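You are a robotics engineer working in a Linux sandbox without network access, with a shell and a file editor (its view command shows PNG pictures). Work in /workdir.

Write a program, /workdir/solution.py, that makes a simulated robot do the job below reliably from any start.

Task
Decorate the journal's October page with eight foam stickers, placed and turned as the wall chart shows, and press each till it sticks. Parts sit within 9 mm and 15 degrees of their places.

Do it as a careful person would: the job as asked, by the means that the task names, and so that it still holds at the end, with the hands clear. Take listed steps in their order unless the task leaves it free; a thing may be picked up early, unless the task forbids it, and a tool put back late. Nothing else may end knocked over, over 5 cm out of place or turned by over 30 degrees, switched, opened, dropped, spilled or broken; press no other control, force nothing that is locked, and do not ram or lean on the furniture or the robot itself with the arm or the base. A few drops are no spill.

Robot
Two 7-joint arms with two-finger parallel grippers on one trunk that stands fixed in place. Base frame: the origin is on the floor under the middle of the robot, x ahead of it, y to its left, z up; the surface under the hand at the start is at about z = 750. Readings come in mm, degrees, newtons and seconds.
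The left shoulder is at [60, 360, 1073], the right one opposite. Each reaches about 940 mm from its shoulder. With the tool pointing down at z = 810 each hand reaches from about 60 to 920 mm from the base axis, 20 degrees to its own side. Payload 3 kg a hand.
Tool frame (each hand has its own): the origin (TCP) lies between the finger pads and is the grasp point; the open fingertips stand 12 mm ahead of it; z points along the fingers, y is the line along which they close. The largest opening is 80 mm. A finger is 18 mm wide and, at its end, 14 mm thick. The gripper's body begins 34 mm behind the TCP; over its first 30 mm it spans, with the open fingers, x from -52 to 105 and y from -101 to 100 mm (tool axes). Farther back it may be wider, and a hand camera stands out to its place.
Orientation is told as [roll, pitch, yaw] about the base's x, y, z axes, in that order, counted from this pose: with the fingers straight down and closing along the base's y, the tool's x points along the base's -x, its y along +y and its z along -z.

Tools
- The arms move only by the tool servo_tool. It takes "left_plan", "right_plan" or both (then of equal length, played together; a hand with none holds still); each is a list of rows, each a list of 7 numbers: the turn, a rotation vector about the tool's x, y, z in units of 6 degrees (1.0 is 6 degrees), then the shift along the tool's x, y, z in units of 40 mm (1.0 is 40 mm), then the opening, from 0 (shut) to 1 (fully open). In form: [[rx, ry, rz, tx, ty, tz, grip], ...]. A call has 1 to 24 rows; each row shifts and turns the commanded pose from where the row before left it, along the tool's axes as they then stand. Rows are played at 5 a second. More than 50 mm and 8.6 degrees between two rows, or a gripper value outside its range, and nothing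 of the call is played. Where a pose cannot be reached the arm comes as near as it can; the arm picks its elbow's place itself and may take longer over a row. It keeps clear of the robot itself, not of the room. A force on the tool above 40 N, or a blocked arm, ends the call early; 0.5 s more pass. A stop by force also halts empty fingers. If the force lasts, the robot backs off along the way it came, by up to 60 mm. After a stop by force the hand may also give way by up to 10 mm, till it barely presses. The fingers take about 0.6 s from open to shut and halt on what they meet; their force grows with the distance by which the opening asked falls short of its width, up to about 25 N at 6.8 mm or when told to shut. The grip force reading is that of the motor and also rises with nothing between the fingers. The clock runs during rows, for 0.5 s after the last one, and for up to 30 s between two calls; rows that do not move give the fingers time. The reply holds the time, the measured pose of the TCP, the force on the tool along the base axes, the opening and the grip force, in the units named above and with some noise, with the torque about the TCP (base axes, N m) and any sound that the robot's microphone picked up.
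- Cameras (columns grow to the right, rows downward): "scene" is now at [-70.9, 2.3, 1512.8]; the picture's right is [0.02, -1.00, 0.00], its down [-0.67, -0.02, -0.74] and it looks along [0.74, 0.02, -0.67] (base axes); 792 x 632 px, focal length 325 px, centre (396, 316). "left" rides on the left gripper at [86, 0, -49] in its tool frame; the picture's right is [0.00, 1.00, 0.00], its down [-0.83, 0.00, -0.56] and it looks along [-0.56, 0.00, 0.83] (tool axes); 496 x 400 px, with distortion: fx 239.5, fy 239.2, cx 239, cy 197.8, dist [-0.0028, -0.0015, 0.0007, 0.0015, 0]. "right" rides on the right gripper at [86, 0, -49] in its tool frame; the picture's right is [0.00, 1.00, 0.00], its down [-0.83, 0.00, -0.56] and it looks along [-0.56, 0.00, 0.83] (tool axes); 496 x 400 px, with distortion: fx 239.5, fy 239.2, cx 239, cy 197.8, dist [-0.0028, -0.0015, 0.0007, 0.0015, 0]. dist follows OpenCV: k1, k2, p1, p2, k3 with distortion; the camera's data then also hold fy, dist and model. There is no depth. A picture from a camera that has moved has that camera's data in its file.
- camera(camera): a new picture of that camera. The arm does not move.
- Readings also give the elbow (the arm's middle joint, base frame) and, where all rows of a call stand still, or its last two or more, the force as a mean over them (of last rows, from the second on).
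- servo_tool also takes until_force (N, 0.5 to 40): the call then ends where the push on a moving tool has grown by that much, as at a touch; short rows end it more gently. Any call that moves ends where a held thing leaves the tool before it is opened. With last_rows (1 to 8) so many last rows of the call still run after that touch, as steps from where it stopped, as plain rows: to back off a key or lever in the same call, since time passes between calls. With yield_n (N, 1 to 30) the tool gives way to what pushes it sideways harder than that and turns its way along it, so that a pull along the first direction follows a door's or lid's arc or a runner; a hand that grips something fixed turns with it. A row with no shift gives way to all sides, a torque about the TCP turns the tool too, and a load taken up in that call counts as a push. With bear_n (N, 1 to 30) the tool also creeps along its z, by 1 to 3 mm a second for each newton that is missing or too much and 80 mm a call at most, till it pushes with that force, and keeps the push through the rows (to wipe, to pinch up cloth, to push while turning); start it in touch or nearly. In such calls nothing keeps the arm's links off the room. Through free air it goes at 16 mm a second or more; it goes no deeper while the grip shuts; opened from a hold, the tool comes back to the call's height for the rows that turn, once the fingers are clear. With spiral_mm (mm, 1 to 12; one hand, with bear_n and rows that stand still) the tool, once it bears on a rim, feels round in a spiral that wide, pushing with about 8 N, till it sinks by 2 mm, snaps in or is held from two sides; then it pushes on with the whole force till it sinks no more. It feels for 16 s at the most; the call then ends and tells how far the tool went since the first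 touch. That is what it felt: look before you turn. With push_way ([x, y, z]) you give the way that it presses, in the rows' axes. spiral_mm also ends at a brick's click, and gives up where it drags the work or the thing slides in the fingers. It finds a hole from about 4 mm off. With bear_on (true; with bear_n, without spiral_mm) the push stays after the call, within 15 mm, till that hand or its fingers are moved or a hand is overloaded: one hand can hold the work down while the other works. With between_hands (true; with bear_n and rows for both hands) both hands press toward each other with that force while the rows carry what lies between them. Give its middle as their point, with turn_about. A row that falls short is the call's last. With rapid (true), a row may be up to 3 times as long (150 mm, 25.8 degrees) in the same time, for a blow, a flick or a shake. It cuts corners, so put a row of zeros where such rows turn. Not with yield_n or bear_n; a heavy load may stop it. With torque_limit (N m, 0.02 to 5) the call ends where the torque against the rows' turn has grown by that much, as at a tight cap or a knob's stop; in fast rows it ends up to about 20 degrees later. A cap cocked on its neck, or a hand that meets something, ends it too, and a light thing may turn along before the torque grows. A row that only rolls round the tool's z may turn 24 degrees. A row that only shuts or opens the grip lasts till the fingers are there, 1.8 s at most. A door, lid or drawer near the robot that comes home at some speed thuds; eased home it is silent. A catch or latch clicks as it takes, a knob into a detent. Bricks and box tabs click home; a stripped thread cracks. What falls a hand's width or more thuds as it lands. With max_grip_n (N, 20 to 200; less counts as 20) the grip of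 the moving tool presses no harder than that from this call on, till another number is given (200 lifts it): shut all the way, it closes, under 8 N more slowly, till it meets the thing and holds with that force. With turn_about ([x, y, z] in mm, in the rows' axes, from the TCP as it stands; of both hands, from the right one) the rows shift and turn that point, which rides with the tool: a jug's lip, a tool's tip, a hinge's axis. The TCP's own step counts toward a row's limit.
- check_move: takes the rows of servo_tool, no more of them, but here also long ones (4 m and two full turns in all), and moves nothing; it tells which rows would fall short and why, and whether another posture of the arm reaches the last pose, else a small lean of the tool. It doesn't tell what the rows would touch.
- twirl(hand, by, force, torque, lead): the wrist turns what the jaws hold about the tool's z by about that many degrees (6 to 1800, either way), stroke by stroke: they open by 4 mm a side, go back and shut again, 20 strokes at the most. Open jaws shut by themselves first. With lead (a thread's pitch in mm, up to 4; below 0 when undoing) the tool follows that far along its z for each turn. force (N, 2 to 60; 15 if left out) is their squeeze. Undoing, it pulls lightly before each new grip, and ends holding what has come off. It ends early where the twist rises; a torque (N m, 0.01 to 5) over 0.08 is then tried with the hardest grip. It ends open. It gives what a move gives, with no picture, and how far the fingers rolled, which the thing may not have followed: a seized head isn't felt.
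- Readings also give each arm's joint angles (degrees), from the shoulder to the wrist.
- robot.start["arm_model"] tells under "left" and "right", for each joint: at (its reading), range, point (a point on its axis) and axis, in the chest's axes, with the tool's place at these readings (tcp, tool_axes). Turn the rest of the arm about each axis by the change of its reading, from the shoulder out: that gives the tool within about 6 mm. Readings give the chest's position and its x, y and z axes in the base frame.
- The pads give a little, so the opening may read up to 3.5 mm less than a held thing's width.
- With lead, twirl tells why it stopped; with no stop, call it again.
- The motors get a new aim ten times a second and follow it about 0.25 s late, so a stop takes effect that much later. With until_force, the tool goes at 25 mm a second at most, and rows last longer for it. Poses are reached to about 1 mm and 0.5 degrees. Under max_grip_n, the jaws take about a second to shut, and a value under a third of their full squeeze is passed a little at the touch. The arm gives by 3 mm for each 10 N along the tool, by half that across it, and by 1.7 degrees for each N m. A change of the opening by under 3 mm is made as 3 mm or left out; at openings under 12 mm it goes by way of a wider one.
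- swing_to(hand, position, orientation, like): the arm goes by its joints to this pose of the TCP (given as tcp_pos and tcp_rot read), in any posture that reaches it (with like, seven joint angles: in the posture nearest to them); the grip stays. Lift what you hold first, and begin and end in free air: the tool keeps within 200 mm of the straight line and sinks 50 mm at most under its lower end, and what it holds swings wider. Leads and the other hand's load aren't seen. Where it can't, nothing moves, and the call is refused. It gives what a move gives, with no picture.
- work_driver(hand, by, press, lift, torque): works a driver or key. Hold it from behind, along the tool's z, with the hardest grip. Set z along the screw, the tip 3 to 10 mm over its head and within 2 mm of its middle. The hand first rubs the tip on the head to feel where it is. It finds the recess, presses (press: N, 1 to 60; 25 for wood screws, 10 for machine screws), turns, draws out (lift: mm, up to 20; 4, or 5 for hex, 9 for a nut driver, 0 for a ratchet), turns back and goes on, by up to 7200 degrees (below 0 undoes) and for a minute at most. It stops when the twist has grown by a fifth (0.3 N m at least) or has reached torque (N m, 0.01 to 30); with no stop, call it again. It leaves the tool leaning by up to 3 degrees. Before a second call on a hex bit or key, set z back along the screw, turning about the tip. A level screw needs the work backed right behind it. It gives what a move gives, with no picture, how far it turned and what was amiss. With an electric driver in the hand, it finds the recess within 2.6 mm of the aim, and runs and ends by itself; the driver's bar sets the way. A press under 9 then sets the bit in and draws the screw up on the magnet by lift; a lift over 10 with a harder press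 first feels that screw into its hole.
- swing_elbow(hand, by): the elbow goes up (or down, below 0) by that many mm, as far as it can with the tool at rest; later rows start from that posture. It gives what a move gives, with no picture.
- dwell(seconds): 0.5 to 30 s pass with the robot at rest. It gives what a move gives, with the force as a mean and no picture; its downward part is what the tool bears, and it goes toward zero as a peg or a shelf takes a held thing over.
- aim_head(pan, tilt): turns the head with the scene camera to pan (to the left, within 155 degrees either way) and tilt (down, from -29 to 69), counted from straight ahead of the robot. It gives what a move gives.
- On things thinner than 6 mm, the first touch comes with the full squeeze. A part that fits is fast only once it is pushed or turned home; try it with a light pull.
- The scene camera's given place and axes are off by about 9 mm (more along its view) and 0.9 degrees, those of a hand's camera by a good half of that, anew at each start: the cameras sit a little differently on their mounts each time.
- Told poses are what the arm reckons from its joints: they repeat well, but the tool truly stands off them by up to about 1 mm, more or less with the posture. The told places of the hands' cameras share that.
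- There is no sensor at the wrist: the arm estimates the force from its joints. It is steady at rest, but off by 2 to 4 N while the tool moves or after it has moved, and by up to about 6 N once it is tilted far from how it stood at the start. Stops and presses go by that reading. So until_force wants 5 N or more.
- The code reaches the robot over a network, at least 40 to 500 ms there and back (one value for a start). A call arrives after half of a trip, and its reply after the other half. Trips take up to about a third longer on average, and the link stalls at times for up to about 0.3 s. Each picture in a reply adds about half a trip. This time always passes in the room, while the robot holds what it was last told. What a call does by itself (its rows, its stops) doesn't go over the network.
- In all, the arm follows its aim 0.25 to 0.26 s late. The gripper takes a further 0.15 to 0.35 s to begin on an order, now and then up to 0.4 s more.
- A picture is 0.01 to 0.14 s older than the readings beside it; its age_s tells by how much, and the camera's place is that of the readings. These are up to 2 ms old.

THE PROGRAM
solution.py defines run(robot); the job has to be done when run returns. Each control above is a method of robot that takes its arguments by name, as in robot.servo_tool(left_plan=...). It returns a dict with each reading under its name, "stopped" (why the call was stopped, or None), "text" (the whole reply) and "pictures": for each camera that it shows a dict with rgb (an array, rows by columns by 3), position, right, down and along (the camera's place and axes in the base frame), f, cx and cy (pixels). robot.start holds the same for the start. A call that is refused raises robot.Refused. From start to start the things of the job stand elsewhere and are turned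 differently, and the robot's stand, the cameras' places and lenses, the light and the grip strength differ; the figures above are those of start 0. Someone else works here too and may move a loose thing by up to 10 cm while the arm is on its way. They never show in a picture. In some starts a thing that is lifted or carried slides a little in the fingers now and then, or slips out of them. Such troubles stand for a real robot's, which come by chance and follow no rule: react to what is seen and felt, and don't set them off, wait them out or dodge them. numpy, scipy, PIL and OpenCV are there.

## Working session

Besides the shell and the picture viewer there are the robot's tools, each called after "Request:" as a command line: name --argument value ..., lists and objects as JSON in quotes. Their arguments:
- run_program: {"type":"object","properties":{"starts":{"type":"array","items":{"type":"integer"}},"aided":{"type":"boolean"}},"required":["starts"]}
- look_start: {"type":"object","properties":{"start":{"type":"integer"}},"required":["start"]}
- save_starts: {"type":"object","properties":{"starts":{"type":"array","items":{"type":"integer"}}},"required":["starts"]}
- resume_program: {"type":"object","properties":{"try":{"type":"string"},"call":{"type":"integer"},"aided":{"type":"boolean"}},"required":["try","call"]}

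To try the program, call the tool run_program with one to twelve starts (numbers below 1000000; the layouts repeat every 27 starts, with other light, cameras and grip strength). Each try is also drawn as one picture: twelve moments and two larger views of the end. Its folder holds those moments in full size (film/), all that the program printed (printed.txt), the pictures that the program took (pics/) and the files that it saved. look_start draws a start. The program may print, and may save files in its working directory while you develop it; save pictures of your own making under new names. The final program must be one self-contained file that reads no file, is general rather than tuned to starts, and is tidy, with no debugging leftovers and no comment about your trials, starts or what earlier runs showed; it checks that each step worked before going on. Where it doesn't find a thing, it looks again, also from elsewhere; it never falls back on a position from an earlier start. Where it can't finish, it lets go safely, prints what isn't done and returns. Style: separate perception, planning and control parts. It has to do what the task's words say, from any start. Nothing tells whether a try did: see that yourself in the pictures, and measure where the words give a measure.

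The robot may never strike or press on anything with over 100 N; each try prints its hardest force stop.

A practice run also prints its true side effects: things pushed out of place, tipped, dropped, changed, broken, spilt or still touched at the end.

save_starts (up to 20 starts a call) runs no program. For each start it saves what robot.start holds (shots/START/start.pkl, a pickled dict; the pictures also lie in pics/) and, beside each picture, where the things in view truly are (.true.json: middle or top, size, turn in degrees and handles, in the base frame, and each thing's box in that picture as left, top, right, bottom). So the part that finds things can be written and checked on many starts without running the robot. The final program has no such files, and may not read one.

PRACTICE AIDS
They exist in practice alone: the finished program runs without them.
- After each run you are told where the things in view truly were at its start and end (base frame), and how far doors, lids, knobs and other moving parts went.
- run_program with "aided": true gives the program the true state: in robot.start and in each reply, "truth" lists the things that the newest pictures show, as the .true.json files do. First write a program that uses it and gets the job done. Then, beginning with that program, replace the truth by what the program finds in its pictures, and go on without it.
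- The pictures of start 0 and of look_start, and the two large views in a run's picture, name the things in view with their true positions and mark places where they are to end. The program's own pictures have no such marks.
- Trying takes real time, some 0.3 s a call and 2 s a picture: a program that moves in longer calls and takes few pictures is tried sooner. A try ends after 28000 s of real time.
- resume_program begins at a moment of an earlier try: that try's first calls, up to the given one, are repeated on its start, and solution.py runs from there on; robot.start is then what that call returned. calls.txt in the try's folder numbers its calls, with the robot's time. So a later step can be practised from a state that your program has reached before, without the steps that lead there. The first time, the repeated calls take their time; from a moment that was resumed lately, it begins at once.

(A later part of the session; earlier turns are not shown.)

View /workdir/view/s0.png

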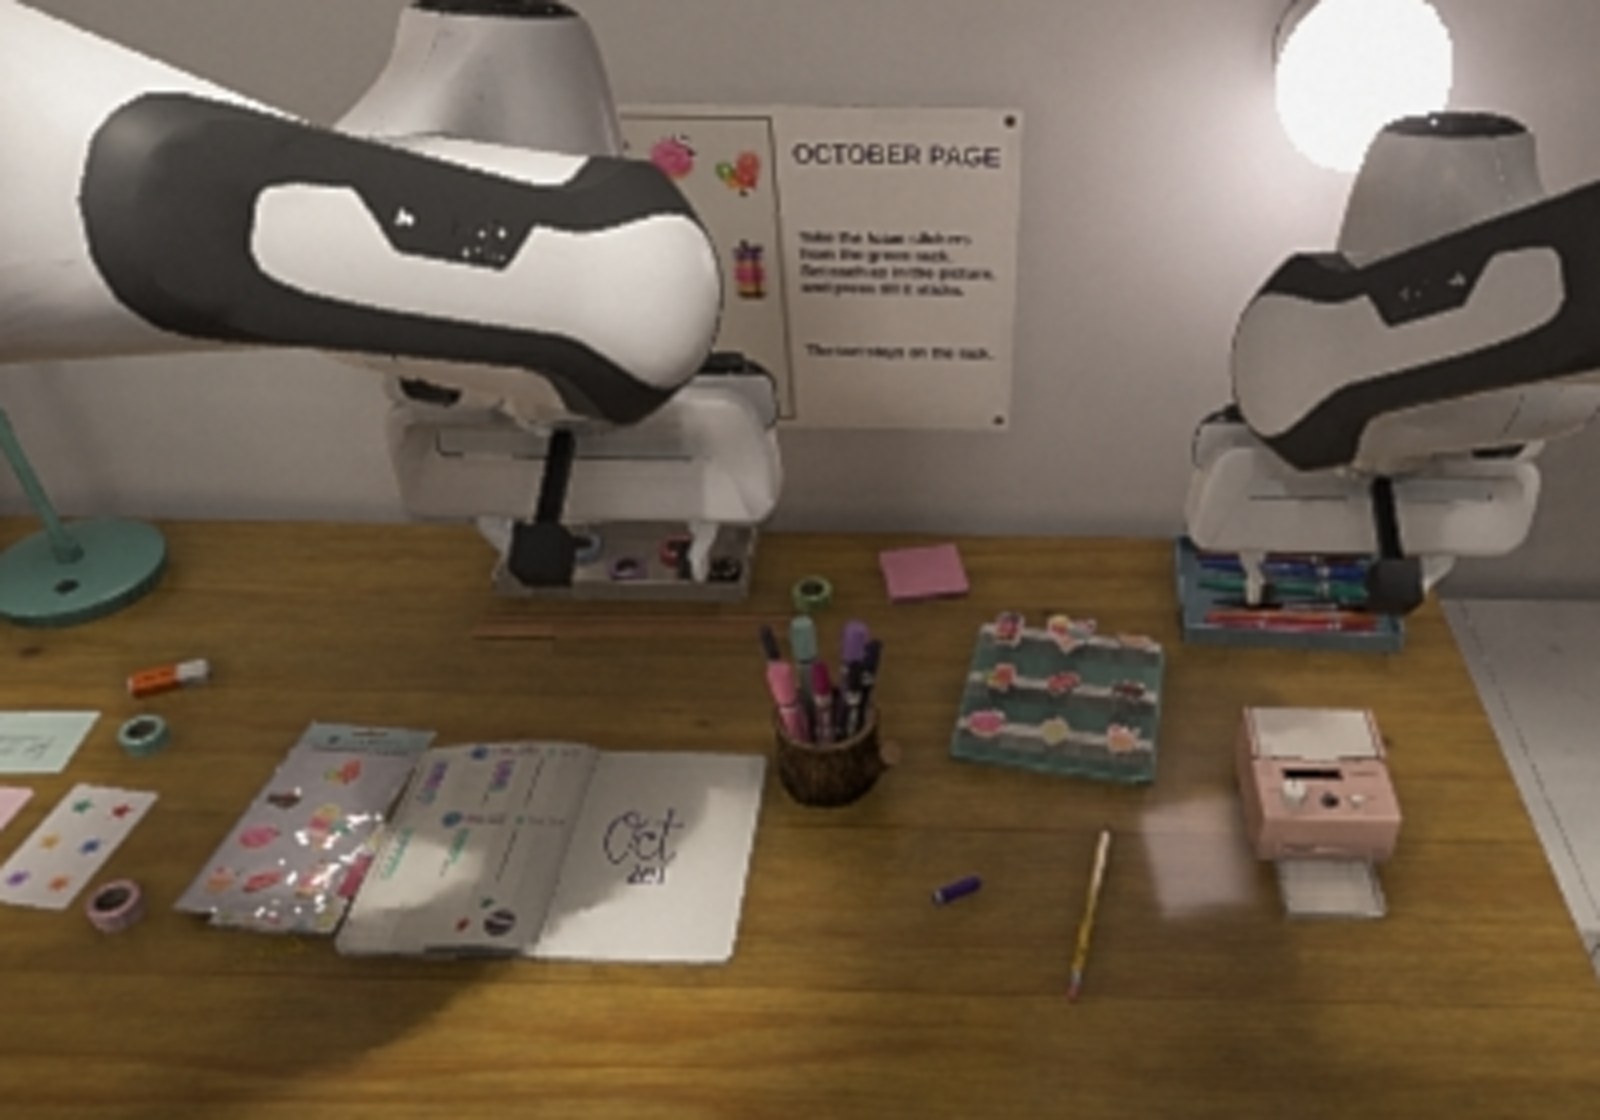

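View /workdir/view/scenes0.png

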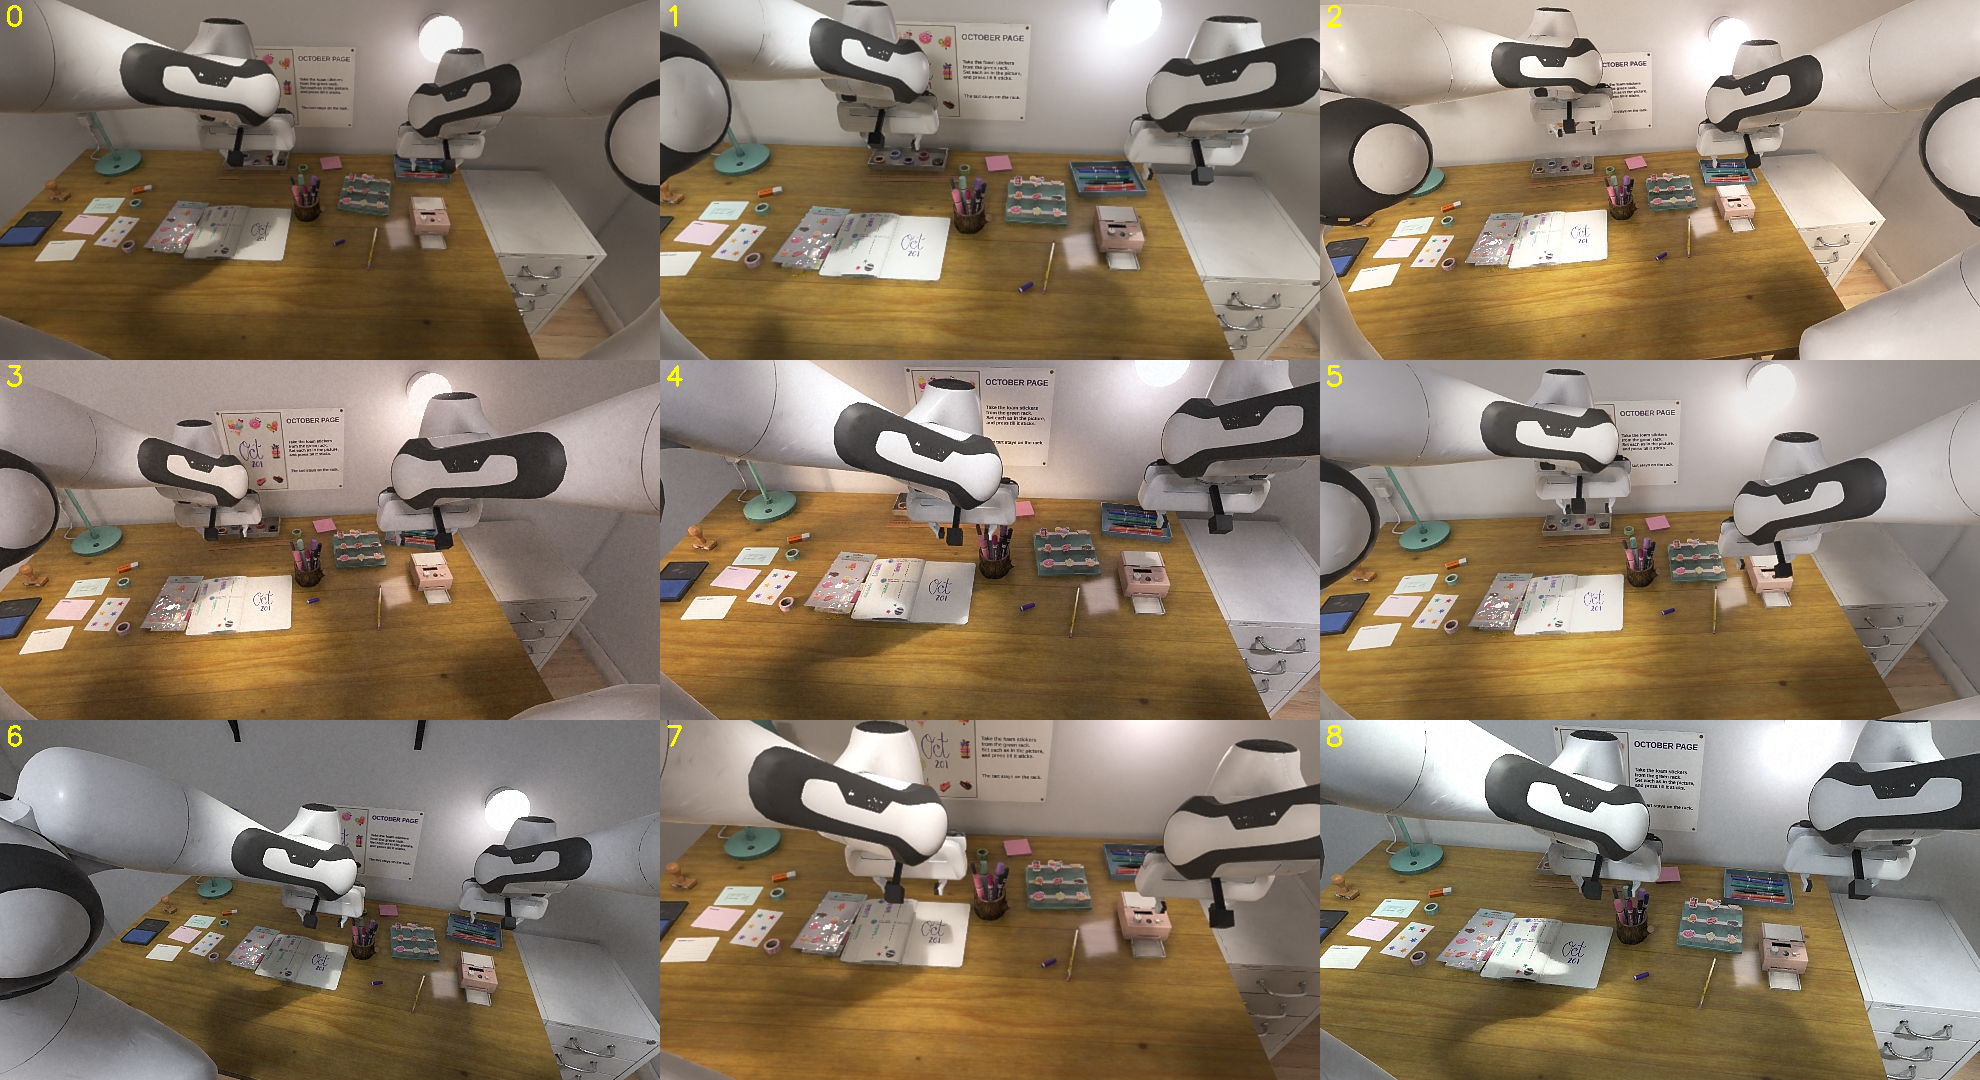

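```bash
cd /workdir && python3 -c "
import json, numpy as np, pickle
names=None
for s in range(27):
    th={}
    for c in ['scene','left','right']:
        for t in json.load(open(f'shots/{s}/pics/000_{c}.true.json'))['things']: th[t['name']]=t
    st={k[5:-8]:v for k,v in th.items() if 'sticker' in k}
    d=pickle.load(open(f'shots/{s}/start.pkl','rb'))
    c=st.get('cheesecake')
    a=np.radians(c['yaw']); R=np.array([[np.cos(a),np.sin(a)],[-np.sin(a),np.cos(a)]])
    print(s,c['centre'],c['yaw'],' '.join(f\"{k[:6]}:{(R@(np.array(v['centre'][:2])-c['centre'][:2])).round().astype(int).tolist()},{int(v['yaw']-c['yaw'])}\" for k,v in st.items()))
    print('    ', [(k,v['centre']) for k,v in th.items() if 'sticker' not in k and ('cap' in k or k=='thermal printer')], set(k for k in th if 'sticker' not in k and 'cap' not in k and 'print' not in k))
    print('    ',d['left_tcp_pos'],d['left_tcp_rot'],d['right_tcp_pos'],d['right_tcp_rot'],d['chest position'],d['head pan, tilt'],d['pictures']['scene']['f'],d['pictures']['left']['f'],d['pictures']['right']['f'],d['pictures']['left']['rgb'].shape,d['pictures']['scene']['rgb'].shape)
"
```

```text
0 [781.0, -86.0, 780.0] -99.0 ice cr:[0, 68],0 donut:[-55, -60],0 ice lo:[-56, -1],0 macaro:[-56, 67],0 cupcak:[57, -60],0 cheese:[0, 0],0 chocol:[57, 0],0 strawb:[1, -61],0
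     [('thermal printer', [642.0, -280.0, 778.0]), ('magenta gel pen cap', [658.0, 103.0, 885.0]), ('pink highlighter cap', [675.0, 135.0, 866.0]), ('grey fineliner cap', [704.0, 147.0, 879.0])] set()
     [534.7, 199.8, 1081.0] [0.0, 0.1, -0.1] [614.1, -238.1, 1014.6] [0.0, 0.0, 0.0] [0.0, 0.1, 1072.9] [1.4, 42.0] 325.3 239.5 239.5 (400, 496, 3) (632, 792, 3)
1 [785.0, -76.0, 780.0] -92.0 ice cr:[0, 68],0 donut:[-56, -60],0 ice lo:[-56, 0],0 macaro:[-56, 68],0 cupcak:[56, -61],0 cheese:[0, 0],0 chocol:[56, -1],0 strawb:[0, -60],0
     [('grey fineliner cap', [704.0, 147.0, 879.0]), ('pink highlighter cap', [675.0, 135.0, 866.0]), ('magenta gel pen cap', [658.0, 103.0, 885.0]), ('mint highlighter cap', [728.0, 125.0, 866.0]), ('black fineliner cap', [669.0, 79.0, 879.0]), ('blue fineliner cap', [693.0, 68.0, 879.0]), ('lilac highlighter cap', [724.0, 85.0, 866.0])] {'grey fineliner'}
     [649.0, 259.2, 1034.2] [0.0, 0.0, 0.0] [548.3, -305.9, 1051.6] [0.0, 0.0, 0.0] [-0.0, -0.1, 1073.1] [2.7, 40.7] 396.7 239.5 239.5 (400, 496, 3) (632, 792, 3)
2 [763.0, -174.0, 780.0] -91.0 ice cr:[1, 69],0 donut:[-56, -59],0 ice lo:[-56, 1],0 macaro:[-55, 69],0 cupcak:[55, -60],0 cheese:[0, 0],0 chocol:[56, 0],0 strawb:[-1, -60],0
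     [('grey fineliner cap', [704.0, 47.0, 879.0]), ('magenta gel pen cap', [658.0, 3.0, 885.0]), ('pink highlighter cap', [675.0, 35.0, 866.0]), ('mint highlighter cap', [728.0, 25.0, 866.0]), ('black fineliner cap', [669.0, -21.0, 879.0]), ('blue fineliner cap', [693.0, -32.0, 879.0]), ('lilac highlighter cap', [724.0, -15.0, 866.0])] set()
     [674.4, 105.0, 1087.7] [0.0, 0.1, 0.1] [541.5, -292.8, 1050.4] [0.0, 0.0, 0.0] [0.1, 0.0, 1072.9] [-6.6, 42.0] 309.5 239.5 239.5 (400, 496, 3) (632, 792, 3)
3 [813.0, -170.0, 780.0] -90.0 ice cr:[0, 68],0 donut:[-56, -61],0 ice lo:[-56, -1],0 macaro:[-56, 67],0 cupcak:[56, -60],0 cheese:[0, 0],0 chocol:[56, 0],0 strawb:[0, -60],0
     [('grey fineliner cap', [704.0, 47.0, 879.0]), ('pink highlighter cap', [675.0, 35.0, 866.0]), ('magenta gel pen cap', [658.0, 3.0, 885.0]), ('mint highlighter cap', [728.0, 25.0, 866.0])] {'tracker page fold', 'tracker page'}
     [641.2, 212.6, 990.7] [-0.1, -0.1, 0.1] [466.5, -246.3, 1080.7] [0.0, 0.0, 0.0] [0.1, 0.0, 1073.1] [-4.9, 41.3] 334.8 239.5 239.5 (400, 496, 3) (632, 792, 3)
4 [760.0, -140.0, 780.0] -86.0 ice cr:[0, 68],0 donut:[-55, -60],0 ice lo:[-56, 0],0 macaro:[-56, 67],0 cupcak:[56, -60],0 cheese:[0, 0],0 chocol:[56, 0],0 strawb:[1, -60],0
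     [('magenta gel pen cap', [658.0, 53.0, 885.0]), ('black fineliner cap', [669.0, 29.0, 879.0]), ('pink highlighter cap', [675.0, 85.0, 866.0]), ('grey fineliner cap', [704.0, 97.0, 879.0]), ('blue fineliner cap', [693.0, 18.0, 879.0]), ('mint highlighter cap', [728.0, 75.0, 866.0]), ('lilac highlighter cap', [724.0, 35.0, 866.0])] {'magenta gel pen'}
     [516.4, 102.7, 1022.4] [0.0, -0.1, 0.1] [520.0, -314.1, 1063.4] [0.1, 0.0, 0.0] [-0.1, -0.2, 1072.9] [2.6, 42.5] 392.4 239.5 239.5 (400, 496, 3) (632, 792, 3)
5 [750.0, -172.0, 780.0] -90.0 ice cr:[0, 68],0 donut:[-56, -60],0 ice lo:[-56, 0],0 macaro:[-56, 68],0 cupcak:[56, -60],0 cheese:[0, 0],0 chocol:[56, 0],0 strawb:[0, -60],0
     [('magenta gel pen cap', [658.0, 3.0, 885.0]), ('grey fineliner cap', [704.0, 47.0, 879.0]), ('pink highlighter cap', [675.0, 35.0, 866.0]), ('black fineliner cap', [669.0, -21.0, 879.0]), ('mint highlighter cap', [728.0, 25.0, 866.0]), ('blue fineliner cap', [693.0, -32.0, 879.0])] {'pencil'}
     [607.4, 118.5, 1074.6] [0.0, 0.0, 0.0] [477.1, -262.0, 1003.1] [0.0, 0.0, 0.0] [0.1, -0.1, 1073.0] [-3.0, 41.2] 348.4 239.5 239.5 (400, 496, 3) (632, 792, 3)
6 [783.0, -75.0, 780.0] -83.0 ice cr:[-1, 69],0 donut:[-56, -61],0 ice lo:[-55, 0],0 macaro:[-56, 67],0 cupcak:[56, -59],0 cheese:[0, 0],0 chocol:[56, 0],0 strawb:[1, -61],0
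     [('thermal printer', [642.0, -280.0, 778.0]), ('magenta gel pen cap', [658.0, 103.0, 885.0]), ('pink highlighter cap', [675.0, 135.0, 866.0]), ('black fineliner cap', [669.0, 79.0, 879.0])] set()
     [477.5, 188.8, 1059.5] [0.0, 0.0, 0.0] [625.8, -249.6, 1023.0] [0.0, 0.0, 0.0] [-0.1, -0.1, 1072.9] [13.2, 38.3] 296.1 239.5 239.5 (400, 496, 3) (632, 792, 3)
7 [789.0, -124.0, 780.0] -88.0 ice cr:[-1, 68],0 donut:[-55, -61],0 ice lo:[-56, -1],0 macaro:[-57, 67],0 cupcak:[57, -60],0 cheese:[0, 0],0 chocol:[56, 0],0 strawb:[1, -60],0 ed pla:[-412, -254],-2 teal s:[-425, -234],-2
     [('magenta gel pen cap', [658.0, 53.0, 885.0]), ('pink highlighter cap', [675.0, 85.0, 866.0]), ('grey fineliner cap', [704.0, 97.0, 879.0])] set()
     [479.7, 183.3, 1013.5] [0.0, 0.0, 0.0] [457.1, -305.6, 1011.7] [0.0, 0.0, 0.0] [0.0, -0.0, 1072.9] [3.9, 44.9] 404.5 239.5 239.5 (400, 496, 3) (632, 792, 3)
8 [745.0, -53.0, 780.0] -93.0 ice cr:[-1, 68],0 donut:[-56, -61],0 ice lo:[-56, -1],0 macaro:[-57, 67],0 cupcak:[56, -60],0 cheese:[0, 0],0 chocol:[56, 0],0 strawb:[0, -60],0
     [('magenta gel pen cap', [658.0, 153.0, 885.0]), ('black fineliner cap', [669.0, 129.0, 879.0]), ('pink highlighter cap', [675.0, 185.0, 866.0]), ('blue fineliner cap', [693.0, 118.0, 879.0]), ('grey fineliner cap', [704.0, 197.0, 879.0]), ('lilac highlighter cap', [724.0, 135.0, 866.0]), ('mint highlighter cap', [728.0, 175.0, 866.0])] {'magenta gel pen'}
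     [529.1, 169.5, 1036.1] [0.0, 0.0, 0.0] [538.9, -243.4, 1074.4] [0.0, 0.0, 0.0] [0.0, -0.1, 1073.0] [7.0, 42.6] 404.5 239.5 239.5 (400, 496, 3) (632, 792, 3)
9 [768.0, -78.0, 780.0] -71.0 ice cr:[0, 69],0 donut:[-56, -59],0 ice lo:[-56, 0],0 macaro:[-56, 69],0 cupcak:[55, -60],0 cheese:[0, 0],0 chocol:[56, 0],0 strawb:[0, -59],0
     [('magenta gel pen cap', [658.0, 103.0, 885.0]), ('grey fineliner cap', [704.0, 147.0, 879.0]), ('pink highlighter cap', [675.0, 135.0, 866.0]), ('black fineliner cap', [669.0, 79.0, 879.0]), ('blue fineliner cap', [693.0, 68.0, 879.0]), ('mint highlighter cap', [728.0, 125.0, 866.0]), ('lilac highlighter cap', [724.0, 85.0, 866.0])] {'magenta gel pen'}
     [630.2, 174.1, 1040.0] [0.0, 0.0, 0.0] [512.6, -186.1, 1056.2] [-0.1, 0.1, 0.1] [-0.1, -0.1, 1073.0] [6.7, 42.2] 389.5 239.5 239.5 (400, 496, 3) (632, 792, 3)
10 [760.0, 16.0, 780.0] -96.0 ice cr:[0, 68],0 donut:[-56, -60],0 ice lo:[-56, 0],0 macaro:[-56, 68],0 cupcak:[56, -60],0 cheese:[0, 0],0 chocol:[55, 0],0 strawb:[-1, -59],0
     [('magenta gel pen cap', [658.0, 203.0, 885.0]), ('black fineliner cap', [669.0, 179.0, 879.0]), ('pink highlighter cap', [675.0, 235.0, 866.0]), ('blue fineliner cap', [693.0, 168.0, 879.0]), ('grey fineliner cap', [704.0, 247.0, 879.0])] set()
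     [461.0, 234.2, 1061.9] [0.0, 0.0, -0.1] [508.1, -126.4, 1083.7] [0.0, 0.0, 0.0] [-0.1, -0.1, 1073.0] [6.0, 42.7] 344.4 239.5 239.5 (400, 496, 3) (632, 792, 3)
11 [762.0, -125.0, 780.0] -101.0 ice cr:[0, 69],0 donut:[-56, -60],0 ice lo:[-56, 0],0 macaro:[-56, 69],0 cupcak:[56, -59],0 cheese:[0, 0],0 chocol:[56, 1],0 strawb:[0, -59],0
     [('grey fineliner cap', [704.0, 97.0, 879.0]), ('magenta gel pen cap', [658.0, 53.0, 885.0]), ('pink highlighter cap', [675.0, 85.0, 866.0]), ('thermal printer', [642.0, -330.0, 778.0])] set()
     [640.1, 182.4, 1091.4] [0.0, 0.1, 0.0] [582.3, -386.6, 1001.7] [0.0, 0.0, 0.0] [-0.1, 0.1, 1073.0] [1.4, 43.3] 382.9 239.5 239.5 (400, 496, 3) (632, 792, 3)
12 [749.0, -27.0, 780.0] -93.0 ice cr:[-1, 68],0 donut:[-56, -60],0 ice lo:[-56, 0],0 macaro:[-57, 68],0 cupcak:[55, -60],0 cheese:[0, 0],0 chocol:[56, 0],0 strawb:[0, -60],0
     [('magenta gel pen cap', [658.0, 153.0, 885.0]), ('pink highlighter cap', [675.0, 185.0, 866.0]), ('black fineliner cap', [669.0, 129.0, 879.0]), ('grey fineliner cap', [704.0, 197.0, 879.0])] set()
     [470.0, 235.2, 1071.2] [0.0, 0.0, 0.1] [609.8, -268.9, 1073.6] [0.0, 0.0, 0.0] [0.1, 0.1, 1073.0] [6.7, 41.6] 403.4 239.5 239.5 (400, 496, 3) (632, 792, 3)
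13 [749.0, -92.0, 780.0] -87.0 ice cr:[0, 68],0 donut:[-56, -60],0 ice lo:[-56, 0],0 macaro:[-57, 68],0 cupcak:[56, -60],0 cheese:[0, 0],0 chocol:[56, 0],0 strawb:[0, -60],0
     [('magenta gel pen cap', [658.0, 103.0, 885.0]), ('pink highlighter cap', [675.0, 135.0, 866.0]), ('grey fineliner cap', [704.0, 147.0, 879.0]), ('black fineliner cap', [669.0, 79.0, 879.0])] set()
     [537.7, 223.0, 1046.9] [0.0, 0.0, 0.2] [515.4, -301.6, 997.7] [0.0, 0.0, 0.0] [-0.1, -0.0, 1072.9] [2.8, 41.8] 391.0 239.5 239.5 (400, 496, 3) (632, 792, 3)
14 [783.0, 12.0, 780.0] -89.0 ice cr:[-1, 68],0 donut:[-56, -61],0 ice lo:[-56, -1],0 macaro:[-57, 67],0 cupcak:[56, -60],0 cheese:[0, 0],0 chocol:[56, 0],0 strawb:[0, -60],0
     [('magenta gel pen cap', [658.0, 203.0, 885.0]), ('pink highlighter cap', [675.0, 235.0, 866.0]), ('black fineliner cap', [669.0, 179.0, 879.0]), ('grey fineliner cap', [704.0, 247.0, 879.0]), ('blue fineliner cap', [693.0, 168.0, 879.0])] {'magenta gel pen'}
     [519.2, 286.0, 988.6] [0.0, 0.0, 0.0] [619.9, -148.0, 1043.7] [0.0, 0.0, 0.0] [0.2, 0.1, 1073.0] [11.4, 42.1] 411.6 239.5 239.5 (400, 496, 3) (632, 792, 3)
15 [786.0, -77.0, 780.0] -84.0 ice cr:[0, 68],0 donut:[-56, -61],0 ice lo:[-56, 0],0 macaro:[-56, 67],0 cupcak:[56, -60],0 cheese:[0, 0],0 chocol:[56, -1],0 strawb:[0, -60],0
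     [('magenta gel pen cap', [658.0, 103.0, 885.0]), ('pink highlighter cap', [675.0, 135.0, 866.0]), ('grey fineliner cap', [704.0, 147.0, 879.0]), ('black fineliner cap', [669.0, 79.0, 879.0]), ('blue fineliner cap', [693.0, 68.0, 879.0]), ('mint highlighter cap', [728.0, 125.0, 866.0])] {'october page', 'magenta gel pen'}
     [534.9, 203.5, 983.2] [0.0, 0.0, 0.0] [623.0, -317.7, 1088.1] [0.0, 0.0, 0.0] [0.0, -0.1, 1073.1] [7.2, 41.0] 309.6 239.5 239.5 (400, 496, 3) (632, 792, 3)
16 [753.0, -40.0, 780.0] -93.0 ice cr:[-1, 68],0 donut:[-56, -60],0 ice lo:[-56, 0],0 macaro:[-57, 68],0 cupcak:[56, -60],0 cheese:[0, 0],0 chocol:[56, 0],0 strawb:[0, -60],0
     [('magenta gel pen cap', [658.0, 153.0, 885.0]), ('pink highlighter cap', [675.0, 185.0, 866.0]), ('black fineliner cap', [669.0, 129.0, 879.0]), ('grey fineliner cap', [704.0, 197.0, 879.0]), ('blue fineliner cap', [693.0, 118.0, 879.0])] set()
     [477.6, 234.4, 1083.6] [0.0, 0.0, 0.0] [547.3, -264.5, 1090.7] [0.0, 0.0, 0.0] [0.0, -0.0, 1073.1] [9.5, 42.9] 366.0 239.5 239.5 (400, 496, 3) (632, 792, 3)
17 [756.0, -182.0, 780.0] -91.0 ice cr:[0, 68],0 donut:[-56, -61],0 ice lo:[-56, -1],0 macaro:[-56, 67],0 cupcak:[56, -60],0 cheese:[0, 0],0 chocol:[56, 0],0 strawb:[0, -60],0 ed pla:[-407, -242],1
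     [('magenta gel pen cap', [658.0, 3.0, 885.0]), ('pink highlighter cap', [675.0, 35.0, 866.0]), ('grey fineliner cap', [704.0, 47.0, 879.0]), ('black fineliner cap', [669.0, -21.0, 879.0]), ('mint highlighter cap', [728.0, 25.0, 866.0])] set()
     [557.6, 156.9, 1022.8] [0.0, 0.1, 0.0] [456.7, -349.8, 1009.7] [0.0, 0.0, -0.1] [-0.0, -0.1, 1073.1] [-11.0, 40.6] 307.7 239.5 239.5 (400, 496, 3) (632, 792, 3)
18 [797.0, -87.0, 780.0] -86.0 ice cr:[0, 68],0 donut:[-55, -60],0 ice lo:[-56, -1],0 macaro:[-56, 67],0 cupcak:[57, -60],0 cheese:[0, 0],0 chocol:[56, 0],0 strawb:[1, -60],0
     [('magenta gel pen cap', [658.0, 103.0, 885.0]), ('pink highlighter cap', [675.0, 135.0, 866.0]), ('black fineliner cap', [669.0, 79.0, 879.0]), ('grey fineliner cap', [704.0, 147.0, 879.0]), ('blue fineliner cap', [693.0, 68.0, 879.0])] set()
     [483.3, 176.4, 1053.1] [0.0, 0.0, 0.0] [482.0, -213.4, 1045.8] [0.0, 0.0, 0.0] [-0.1, 0.2, 1072.9] [-0.2, 37.3] 334.5 239.5 239.5 (400, 496, 3) (632, 792, 3)
19 [769.0, -128.0, 780.0] -105.0 ice cr:[0, 68],0 donut:[-55, -60],0 ice lo:[-56, 0],0 macaro:[-55, 68],0 cupcak:[57, -60],0 cheese:[0, 0],0 chocol:[56, -1],0 strawb:[1, -60],0
     [('grey fineliner cap', [704.0, 97.0, 879.0]), ('pink highlighter cap', [675.0, 85.0, 866.0]), ('magenta gel pen cap', [658.0, 53.0, 885.0]), ('mint highlighter cap', [728.0, 75.0, 866.0])] {'tracker page fold', 'tracker page'}
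     [638.0, 253.7, 994.0] [0.0, 0.0, 0.0] [463.7, -317.2, 1007.6] [0.0, 0.0, 0.0] [0.0, 0.0, 1073.3] [-0.8, 41.4] 346.5 239.5 239.5 (400, 496, 3) (632, 792, 3)
20 [784.0, -80.0, 780.0] -76.0 ice cr:[1, 69],0 donut:[-56, -59],0 ice lo:[-56, 0],0 macaro:[-55, 68],0 cupcak:[56, -60],0 cheese:[0, 0],0 chocol:[56, 1],0 strawb:[0, -60],0 ed pla:[-460, -156],-14
     [('magenta gel pen cap', [658.0, 103.0, 885.0]), ('pink highlighter cap', [675.0, 135.0, 866.0]), ('grey fineliner cap', [704.0, 147.0, 879.0]), ('black fineliner cap', [669.0, 79.0, 879.0])] set()
     [536.8, 251.7, 1004.6] [0.0, 0.0, 0.0] [514.9, -291.6, 1015.3] [0.1, -0.1, -0.1] [-0.1, -0.2, 1073.0] [-1.2, 43.0] 399.5 239.5 239.5 (400, 496, 3) (632, 792, 3)
21 [754.0, -11.0, 780.0] -87.0 ice cr:[1, 69],0 donut:[-55, -60],0 ice lo:[-56, 0],0 macaro:[-56, 68],0 cupcak:[57, -60],0 cheese:[0, 0],0 chocol:[56, 0],0 strawb:[1, -60],0
     [('magenta gel pen cap', [658.0, 153.0, 885.0]), ('pink highlighter cap', [675.0, 185.0, 866.0]), ('grey fineliner cap', [704.0, 197.0, 879.0]), ('black fineliner cap', [669.0, 129.0, 879.0])] set()
     [488.3, 284.3, 1079.9] [0.0, 0.0, 0.0] [522.6, -173.0, 1049.4] [0.0, -0.1, 0.1] [-0.1, -0.2, 1073.0] [0.0, 35.1] 377.2 239.5 239.5 (400, 496, 3) (632, 792, 3)
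22 [764.0, -123.0, 780.0] -89.0 ice cr:[-1, 69],0 donut:[-56, -60],0 ice lo:[-56, 0],0 macaro:[-57, 68],0 cupcak:[56, -59],0 cheese:[0, 0],0 chocol:[56, 1],0 strawb:[0, -60],0 ed pla:[-406, -236],-1 teal s:[-420, -217],-1  sunbu:[-432, -237],-1
     [('magenta gel pen cap', [658.0, 53.0, 885.0]), ('pink highlighter cap', [675.0, 85.0, 866.0]), ('grey fineliner cap', [704.0, 97.0, 879.0])] {'tracker page fold', 'tracker page'}
     [503.6, 205.8, 997.9] [-0.1, -0.1, 0.0] [463.8, -228.9, 1074.1] [0.0, 0.0, -0.1] [0.0, 0.1, 1073.1] [5.2, 36.8] 411.6 239.5 239.5 (400, 496, 3) (632, 792, 3)
23 [751.0, -108.0, 780.0] -90.0 ice cr:[0, 68],0 donut:[-56, -61],0 ice lo:[-56, -1],0 macaro:[-56, 67],0 cupcak:[56, -60],0 cheese:[0, 0],0 chocol:[56, 0],0 strawb:[0, -60],0
     [('grey fineliner cap', [704.0, 147.0, 879.0]), ('pink highlighter cap', [675.0, 135.0, 866.0]), ('magenta gel pen cap', [658.0, 103.0, 885.0]), ('mint highlighter cap', [728.0, 125.0, 866.0]), ('black fineliner cap', [669.0, 79.0, 879.0]), ('blue fineliner cap', [693.0, 68.0, 879.0]), ('lilac highlighter cap', [724.0, 85.0, 866.0])] set()
     [636.2, 228.8, 1014.1] [0.0, 0.0, 0.0] [551.7, -215.9, 1018.9] [0.0, -0.1, -0.1] [-0.1, 0.1, 1073.0] [1.8, 42.1] 395.7 239.5 239.5 (400, 496, 3) (632, 792, 3)
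24 [811.0, -183.0, 780.0] -88.0 ice cr:[-1, 69],0 donut:[-55, -60],0 ice lo:[-56, 0],0 macaro:[-57, 68],0 cupcak:[56, -59],0 cheese:[0, 0],0 chocol:[56, 1],0 strawb:[1, -60],0
     [('grey fineliner cap', [754.0, 47.0, 879.0]), ('magenta gel pen cap', [708.0, 3.0, 885.0]), ('pink highlighter cap', [725.0, 35.0, 866.0]), ('thermal printer', [692.0, -380.0, 778.0])] set()
     [650.3, 172.7, 1089.3] [0.0, 0.0, 0.0] [568.5, -358.8, 1024.9] [0.0, 0.0, 0.0] [0.1, 0.0, 1073.1] [-0.4, 39.6] 305.7 239.5 239.5 (400, 496, 3) (632, 792, 3)
25 [767.0, -80.0, 780.0] -82.0 ice cr:[1, 69],0 donut:[-56, -60],0 ice lo:[-56, 0],0 macaro:[-56, 67],0 cupcak:[56, -60],0 cheese:[0, 0],0 chocol:[56, 0],0 strawb:[0, -61],0
     [('magenta gel pen cap', [658.0, 103.0, 885.0]), ('pink highlighter cap', [675.0, 135.0, 866.0]), ('black fineliner cap', [669.0, 79.0, 879.0]), ('grey fineliner cap', [704.0, 147.0, 879.0]), ('blue fineliner cap', [693.0, 68.0, 879.0])] set()
     [499.2, 173.3, 1012.4] [0.0, 0.0, -0.1] [599.3, -233.3, 1037.8] [0.2, 0.2, -0.1] [0.1, 0.0, 1072.9] [2.5, 43.3] 403.3 239.5 239.5 (400, 496, 3) (632, 792, 3)
26 [768.0, -78.0, 780.0] -92.0 ice cr:[1, 69],0 donut:[-56, -59],0 ice lo:[-56, 1],0 macaro:[-55, 69],0 cupcak:[56, -60],0 cheese:[0, 0],0 chocol:[56, 0],0 strawb:[0, -60],0
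     [('magenta gel pen cap', [658.0, 103.0, 885.0]), ('grey fineliner cap', [704.0, 147.0, 879.0]), ('pink highlighter cap', [675.0, 135.0, 866.0]), ('black fineliner cap', [669.0, 79.0, 879.0]), ('blue fineliner cap', [693.0, 68.0, 879.0])] set()
     [598.2, 201.2, 1091.7] [0.0, 0.0, 0.0] [509.9, -190.8, 1014.8] [0.0, 0.0, -0.1] [-0.1, -0.0, 1073.0] [5.8, 41.1] 367.8 239.5 239.5 (400, 496, 3) (632, 792, 3)
```

Request:
look_start --start 3

```text
t: 0.0
left_tcp_pos: [641.2, 212.6, 990.7]
left_tcp_rot: [-0.1, -0.1, 0.1]
left_wrist_force: [0.0, 0.0, 0.0]
left_torque: [0.0, 0.0, 0.0]
left_grip_width: 80.1
left_grasp_force: 0.1
left_joint angles: [9.1, 13.6, 5.4, 113.2, -1.6, 53.2, 15.3]
left_elbow: [210.9, 327.9, 1360.9]
right_tcp_pos: [466.5, -246.3, 1080.7]
right_tcp_rot: [0.0, 0.0, 0.0]
right_wrist_force: [0.0, 0.0, 0.0]
right_torque: [0.0, 0.0, 0.0]
right_grip_width: 80.1
right_grasp_force: 0.1
right_joint angles: [8.0, -22.4, 7.0, 140.5, 3.0, 61.9, 13.2]
right_elbow: [14.0, -356.2, 1396.1]
chest position: [0.1, 0.0, 1073.1]
chest axes: [[1.0, 0.0, 0.0], [0.0, 1.0, 0.0], [0.0, 0.0, 1.0]]
head pan, tilt: [-4.9, 41.3]
pictures: runs/003_start3/pics/000_scene.png, runs/003_start3/pics/000_right.png, runs/003_start3/pics/000_left.png
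```

View /workdir/runs/003_start3/pics/000_left.png

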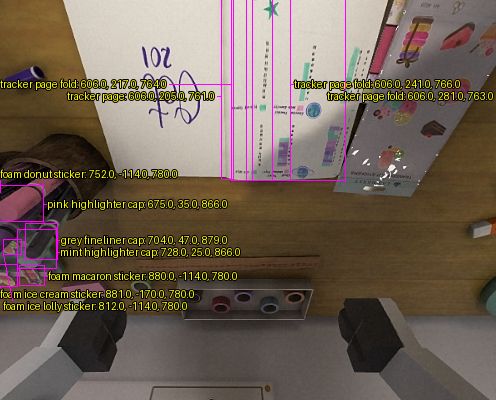

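```bash
cd /workdir && python3 -c "
import json,glob
seen=set()
for s in range(27):
    for c in ['scene','left','right']:
        for t in json.load(open(f'shots/{s}/pics/000_{c}.true.json'))['things']:
            if 'foam' in t['name'] or 'cap' in t['name'] or 'print' in t['name']: continue
            if (s,t['name']) in seen: continue
            seen.add((s,t['name']))
            print(s,t)
" | grep -v 'gel pen'
python3 -c "
import cv2
im=cv2.imread('/workdir/shots/3/pics/000_scene.png')
cv2.imwrite('/workdir/view/s0.png',cv2.resize(im[155:265,260:420],None,fx=8,fy=8,interpolation=cv2.INTER_CUBIC))
"
```

```text
1 {'name': 'grey fineliner', 'centre': [703.0, 138.0, 824.0], 'size': [10.0, 10.0, 132.0], 'yaw': 170.0, 'tilt': 10, 'foot_top_z': [758.0, 890.0]}
3 {'name': 'tracker page fold', 'centre': [606.0, 217.0, 764.0], 'moves': 'turns', 'axis': [1.0, 0.0, 0.0], 'pivot': [605.0, 208.0, 763.0], 'now': 0.0, 'shut_open': [0.0, 60.0], 'box': [289, 336, 305, 390]}
3 {'name': 'tracker page', 'centre': [606.0, 205.0, 761.0], 'moves': 'turns', 'axis': [1.0, 0.0, 0.0], 'pivot': [605.0, 200.0, 757.0], 'now': -0.3, 'shut_open': [0.0, 124.0], 'box': [296, 336, 308, 391]}
5 {'name': 'pencil', 'centre': [560.0, -200.0, 754.0], 'size': [172.0, 8.0, 8.0], 'yaw': -12.0, 'tilt': 0, 'foot_top_z': [750.0, 758.0], 'box': [453, 346, 457, 394]}
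7 {'name': 'striped planet sticker', 'centre': [521.0, 279.0, 766.0], 'size': [24.0, 25.0, 0.0], 'yaw': -90.0, 'tilt': 3, 'foot_top_z': [766.0, 767.0], 'box': [285, 350, 296, 358]}
7 {'name': 'slim teal star sticker', 'centre': [540.0, 293.0, 766.0], 'size': [13.0, 15.0, 0.0], 'yaw': -90.0, 'tilt': 2, 'foot_top_z': [766.0, 767.0]}
15 {'name': 'october page', 'centre': [605.0, 229.0, 757.0], 'handles': [[530.0, 160.0, 757.0]], 'moves': 'turns', 'axis': [-1.0, 0.0, 0.0], 'pivot': [605.0, 300.0, 757.0], 'now': -0.0, 'shut_open': [0.0, 178.0], 'box': [332, 327, 386, 376]}
17 {'name': 'striped planet sticker', 'centre': [521.0, 229.0, 766.0], 'size': [24.0, 25.0, 0.0], 'yaw': -90.0, 'tilt': 3, 'foot_top_z': [766.0, 767.0], 'box': [274, 399, 283, 406]}
19 {'name': 'tracker page fold', 'centre': [606.0, 267.0, 764.0], 'moves': 'turns', 'axis': [1.0, 0.0, 0.0], 'pivot': [605.0, 258.0, 763.0], 'now': 0.0, 'shut_open': [0.0, 60.0], 'box': [286, 333, 307, 388]}
19 {'name': 'tracker page', 'centre': [606.0, 255.0, 761.0], 'moves': 'turns', 'axis': [1.0, 0.0, 0.0], 'pivot': [605.0, 250.0, 757.0], 'now': -0.3, 'shut_open': [0.0, 124.0], 'box': [293, 334, 310, 389]}
20 {'name': 'striped planet sticker', 'centre': [521.0, 329.0, 766.0], 'size': [24.0, 25.0, 0.0], 'yaw': -90.0, 'tilt': 3, 'foot_top_z': [766.0, 767.0], 'box': [237, 377, 247, 386]}
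22 {'name': 'striped planet sticker', 'centre': [521.0, 279.0, 766.0], 'size': [24.0, 25.0, 0.0], 'yaw': -90.0, 'tilt': 3, 'foot_top_z': [766.0, 767.0], 'box': [294, 419, 305, 428]}
22 {'name': 'slim teal star sticker', 'centre': [540.0, 293.0, 766.0], 'size': [13.0, 15.0, 0.0], 'yaw': -90.0, 'tilt': 2, 'foot_top_z': [766.0, 767.0]}
22 {'name': 'coral sunburst sticker', 'centre': [519.0, 305.0, 766.0], 'size': [15.0, 16.0, 0.0], 'yaw': -90.0, 'tilt': 4, 'foot_top_z': [765.0, 766.0]}
22 {'name': 'tracker page fold', 'centre': [606.0, 267.0, 764.0], 'moves': 'turns', 'axis': [1.0, 0.0, 0.0], 'pivot': [605.0, 258.0, 763.0], 'now': 0.0, 'shut_open': [0.0, 60.0], 'box': [298, 365, 327, 432]}
22 {'name': 'tracker page', 'centre': [606.0, 255.0, 761.0], 'moves': 'turns', 'axis': [1.0, 0.0, 0.0], 'pivot': [605.0, 250.0, 757.0], 'now': -0.3, 'shut_open': [0.0, 124.0], 'box': [306, 367, 331, 434]}
```

View /workdir/view/s0.png

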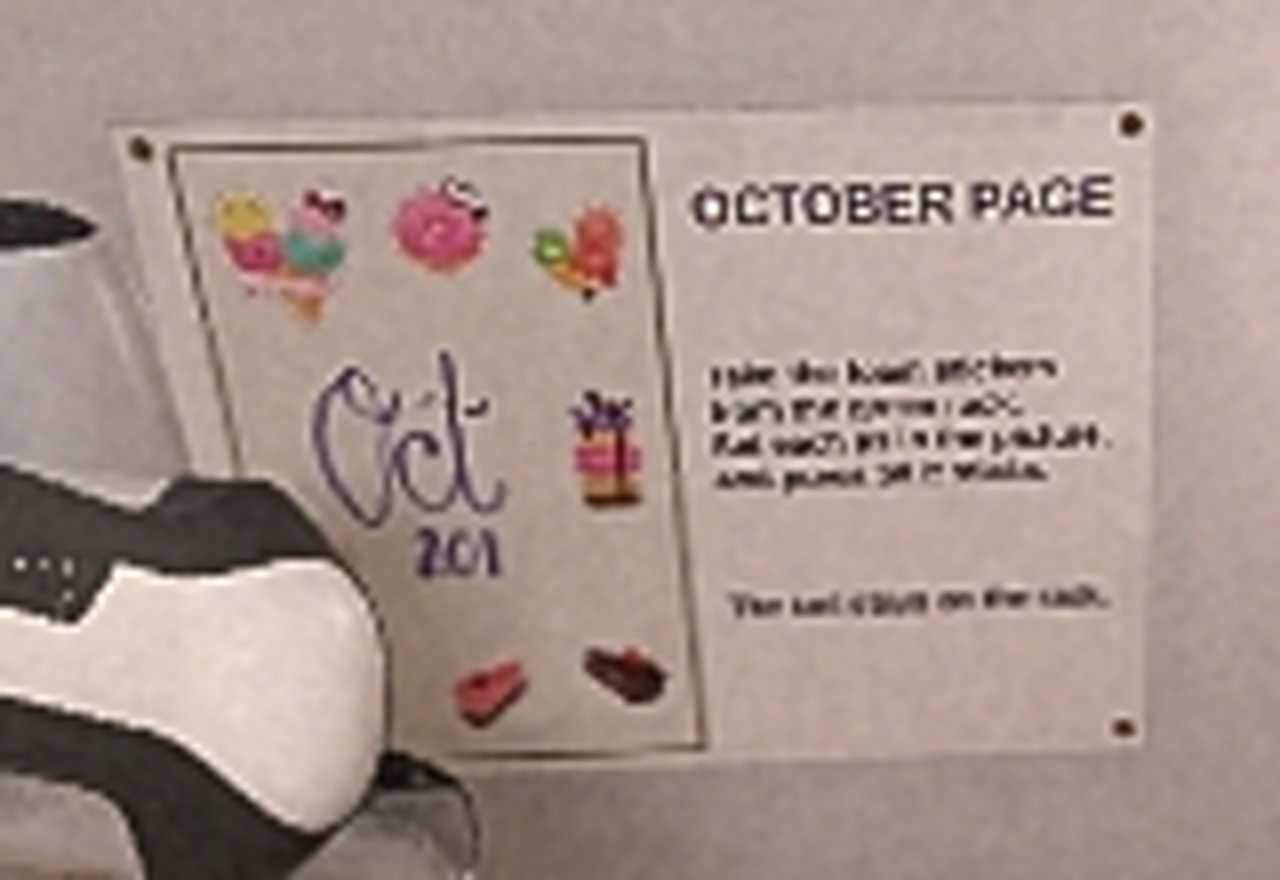

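```bash
mkdir -p /workdir/dev && cd /workdir && cat > dev/base.py <<'EOF'
import numpy as np, time, pickle
from scipy.spatial.transform import Rotation as Rot
R0 = np.diag([-1.0, 1.0, -1.0])
def rpy(r, p, y):
    return Rot.from_euler('xyz', [r, p, y], degrees=True).as_matrix() @ R0
def to_rpy(R):
    return Rot.from_matrix(R @ R0).as_euler('xyz', degrees=True)
class X:
    def __init__(s, robot):
        s.r = robot; s.last = robot.start
        s.grip = {h: min(1.0, robot.start[h + '_grip_width'] / 80) for h in ('left', 'right')}
        s.n = 0
    def pose(s, h):
        return np.array(s.last[h + '_tcp_pos']), rpy(*s.last[h + '_tcp_rot'])
    def rows(s, h, p1, R1, grip=None, step=40, astep=7.5, frm=None):
        p0, Ra = frm or s.pose(h)
        w = Rot.from_matrix(Ra.T @ R1).as_rotvec()
        n = max(1, int(np.ceil(max(np.linalg.norm(np.array(p1) - p0) / step, np.degrees(np.linalg.norm(w)) / astep))))
        g = s.grip[h] if grip is None else grip
        out = []; R = Ra
        for i in range(n):
            t = R.T @ ((np.array(p1) - p0) / n)
            out.append([*(np.degrees(w) / n / 6), *(t / 40), g])
            R = R @ Rot.from_rotvec(w / n).as_matrix()
        return [[float(v) for v in r] for r in out]
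    def move(s, h, p1, R1, grip=None, step=40, astep=7.5, **kw):
        rows = s.rows(h, p1, R1, grip, step, astep)
        if grip is not None: s.grip[h] = grip
        for i in range(0, len(rows), 24):
            t0 = time.time()
            s.last = s.r.servo_tool(**{h + '_plan': rows[i:i + 24]}, **kw)
            s.show(h, 'move', p1, to_rpy(R1), time.time() - t0)
            if s.last['stopped']: break
        return s.last
    def show(s, h, *a):
        L = s.last
        print(h, *[np.round(v, 1) if not isinstance(v, str) else v for v in a], '->', L['t'], L[h + '_tcp_pos'], L[h + '_tcp_rot'], 'F', L[h + '_wrist_force'], 'w', L[h + '_grip_width'], L[h + '_grasp_force'], 'q', L[h + '_joint angles'], L['stopped'], list(L.get('pictures', {})))
    def cam(s, c):
        r = s.r.camera(camera=c)
        return r['pictures'][c]
EOF
cat > dev/e1.py <<'EOF'
def run(robot):
    x = X(robot)
    x.move('left', [700, 180, 1050], rpy(0, -56, 0))
    print(x.last['text'])
    x.move('left', [800, 180, 1030], rpy(0, -56, 0))
    x.move('left', [870, 180, 1000], rpy(0, -56, 0))
    x.move('left', [700, 180, 1050], rpy(0, -56, 0))
    x.move('left', [620, 230, 980], rpy(0, 20, 0))
    x.move('left', [620, 230, 920], rpy(0, 20, 0))
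    x.move('left', [500, 400, 1000], rpy(0, 0, 0))
    r = robot.camera(camera='scene')
    print(r['text'])
    x.move('right', [760, -100, 950], rpy(0, 0, 0))
    x.move('right', [760, -100, 870], rpy(0, 0, 0))
    x.move('right', [760, -110, 830], rpy(0, 0, 0))
    x.move('right', [760, -110, 830], rpy(0, 0, 0), grip=0)
    x.move('right', [760, -110, 830], rpy(0, 0, 0), grip=0.4)
    r = robot.check_move(right_plan=x.rows('right', [900, -100, 830], rpy(0, 0, 0)))
    print(r)
    x.move('right', [700, -110, 960], rpy(0, 0, 0), grip=1)
    x.move('right', [640, -110, 810], rpy(0, -30, 0), grip=1)
    x.move('right', [600, -200, 1000], rpy(0, 0, 0), grip=1)
EOF
cat dev/base.py dev/e1.py > solution.py
```

```text
(no output)
```

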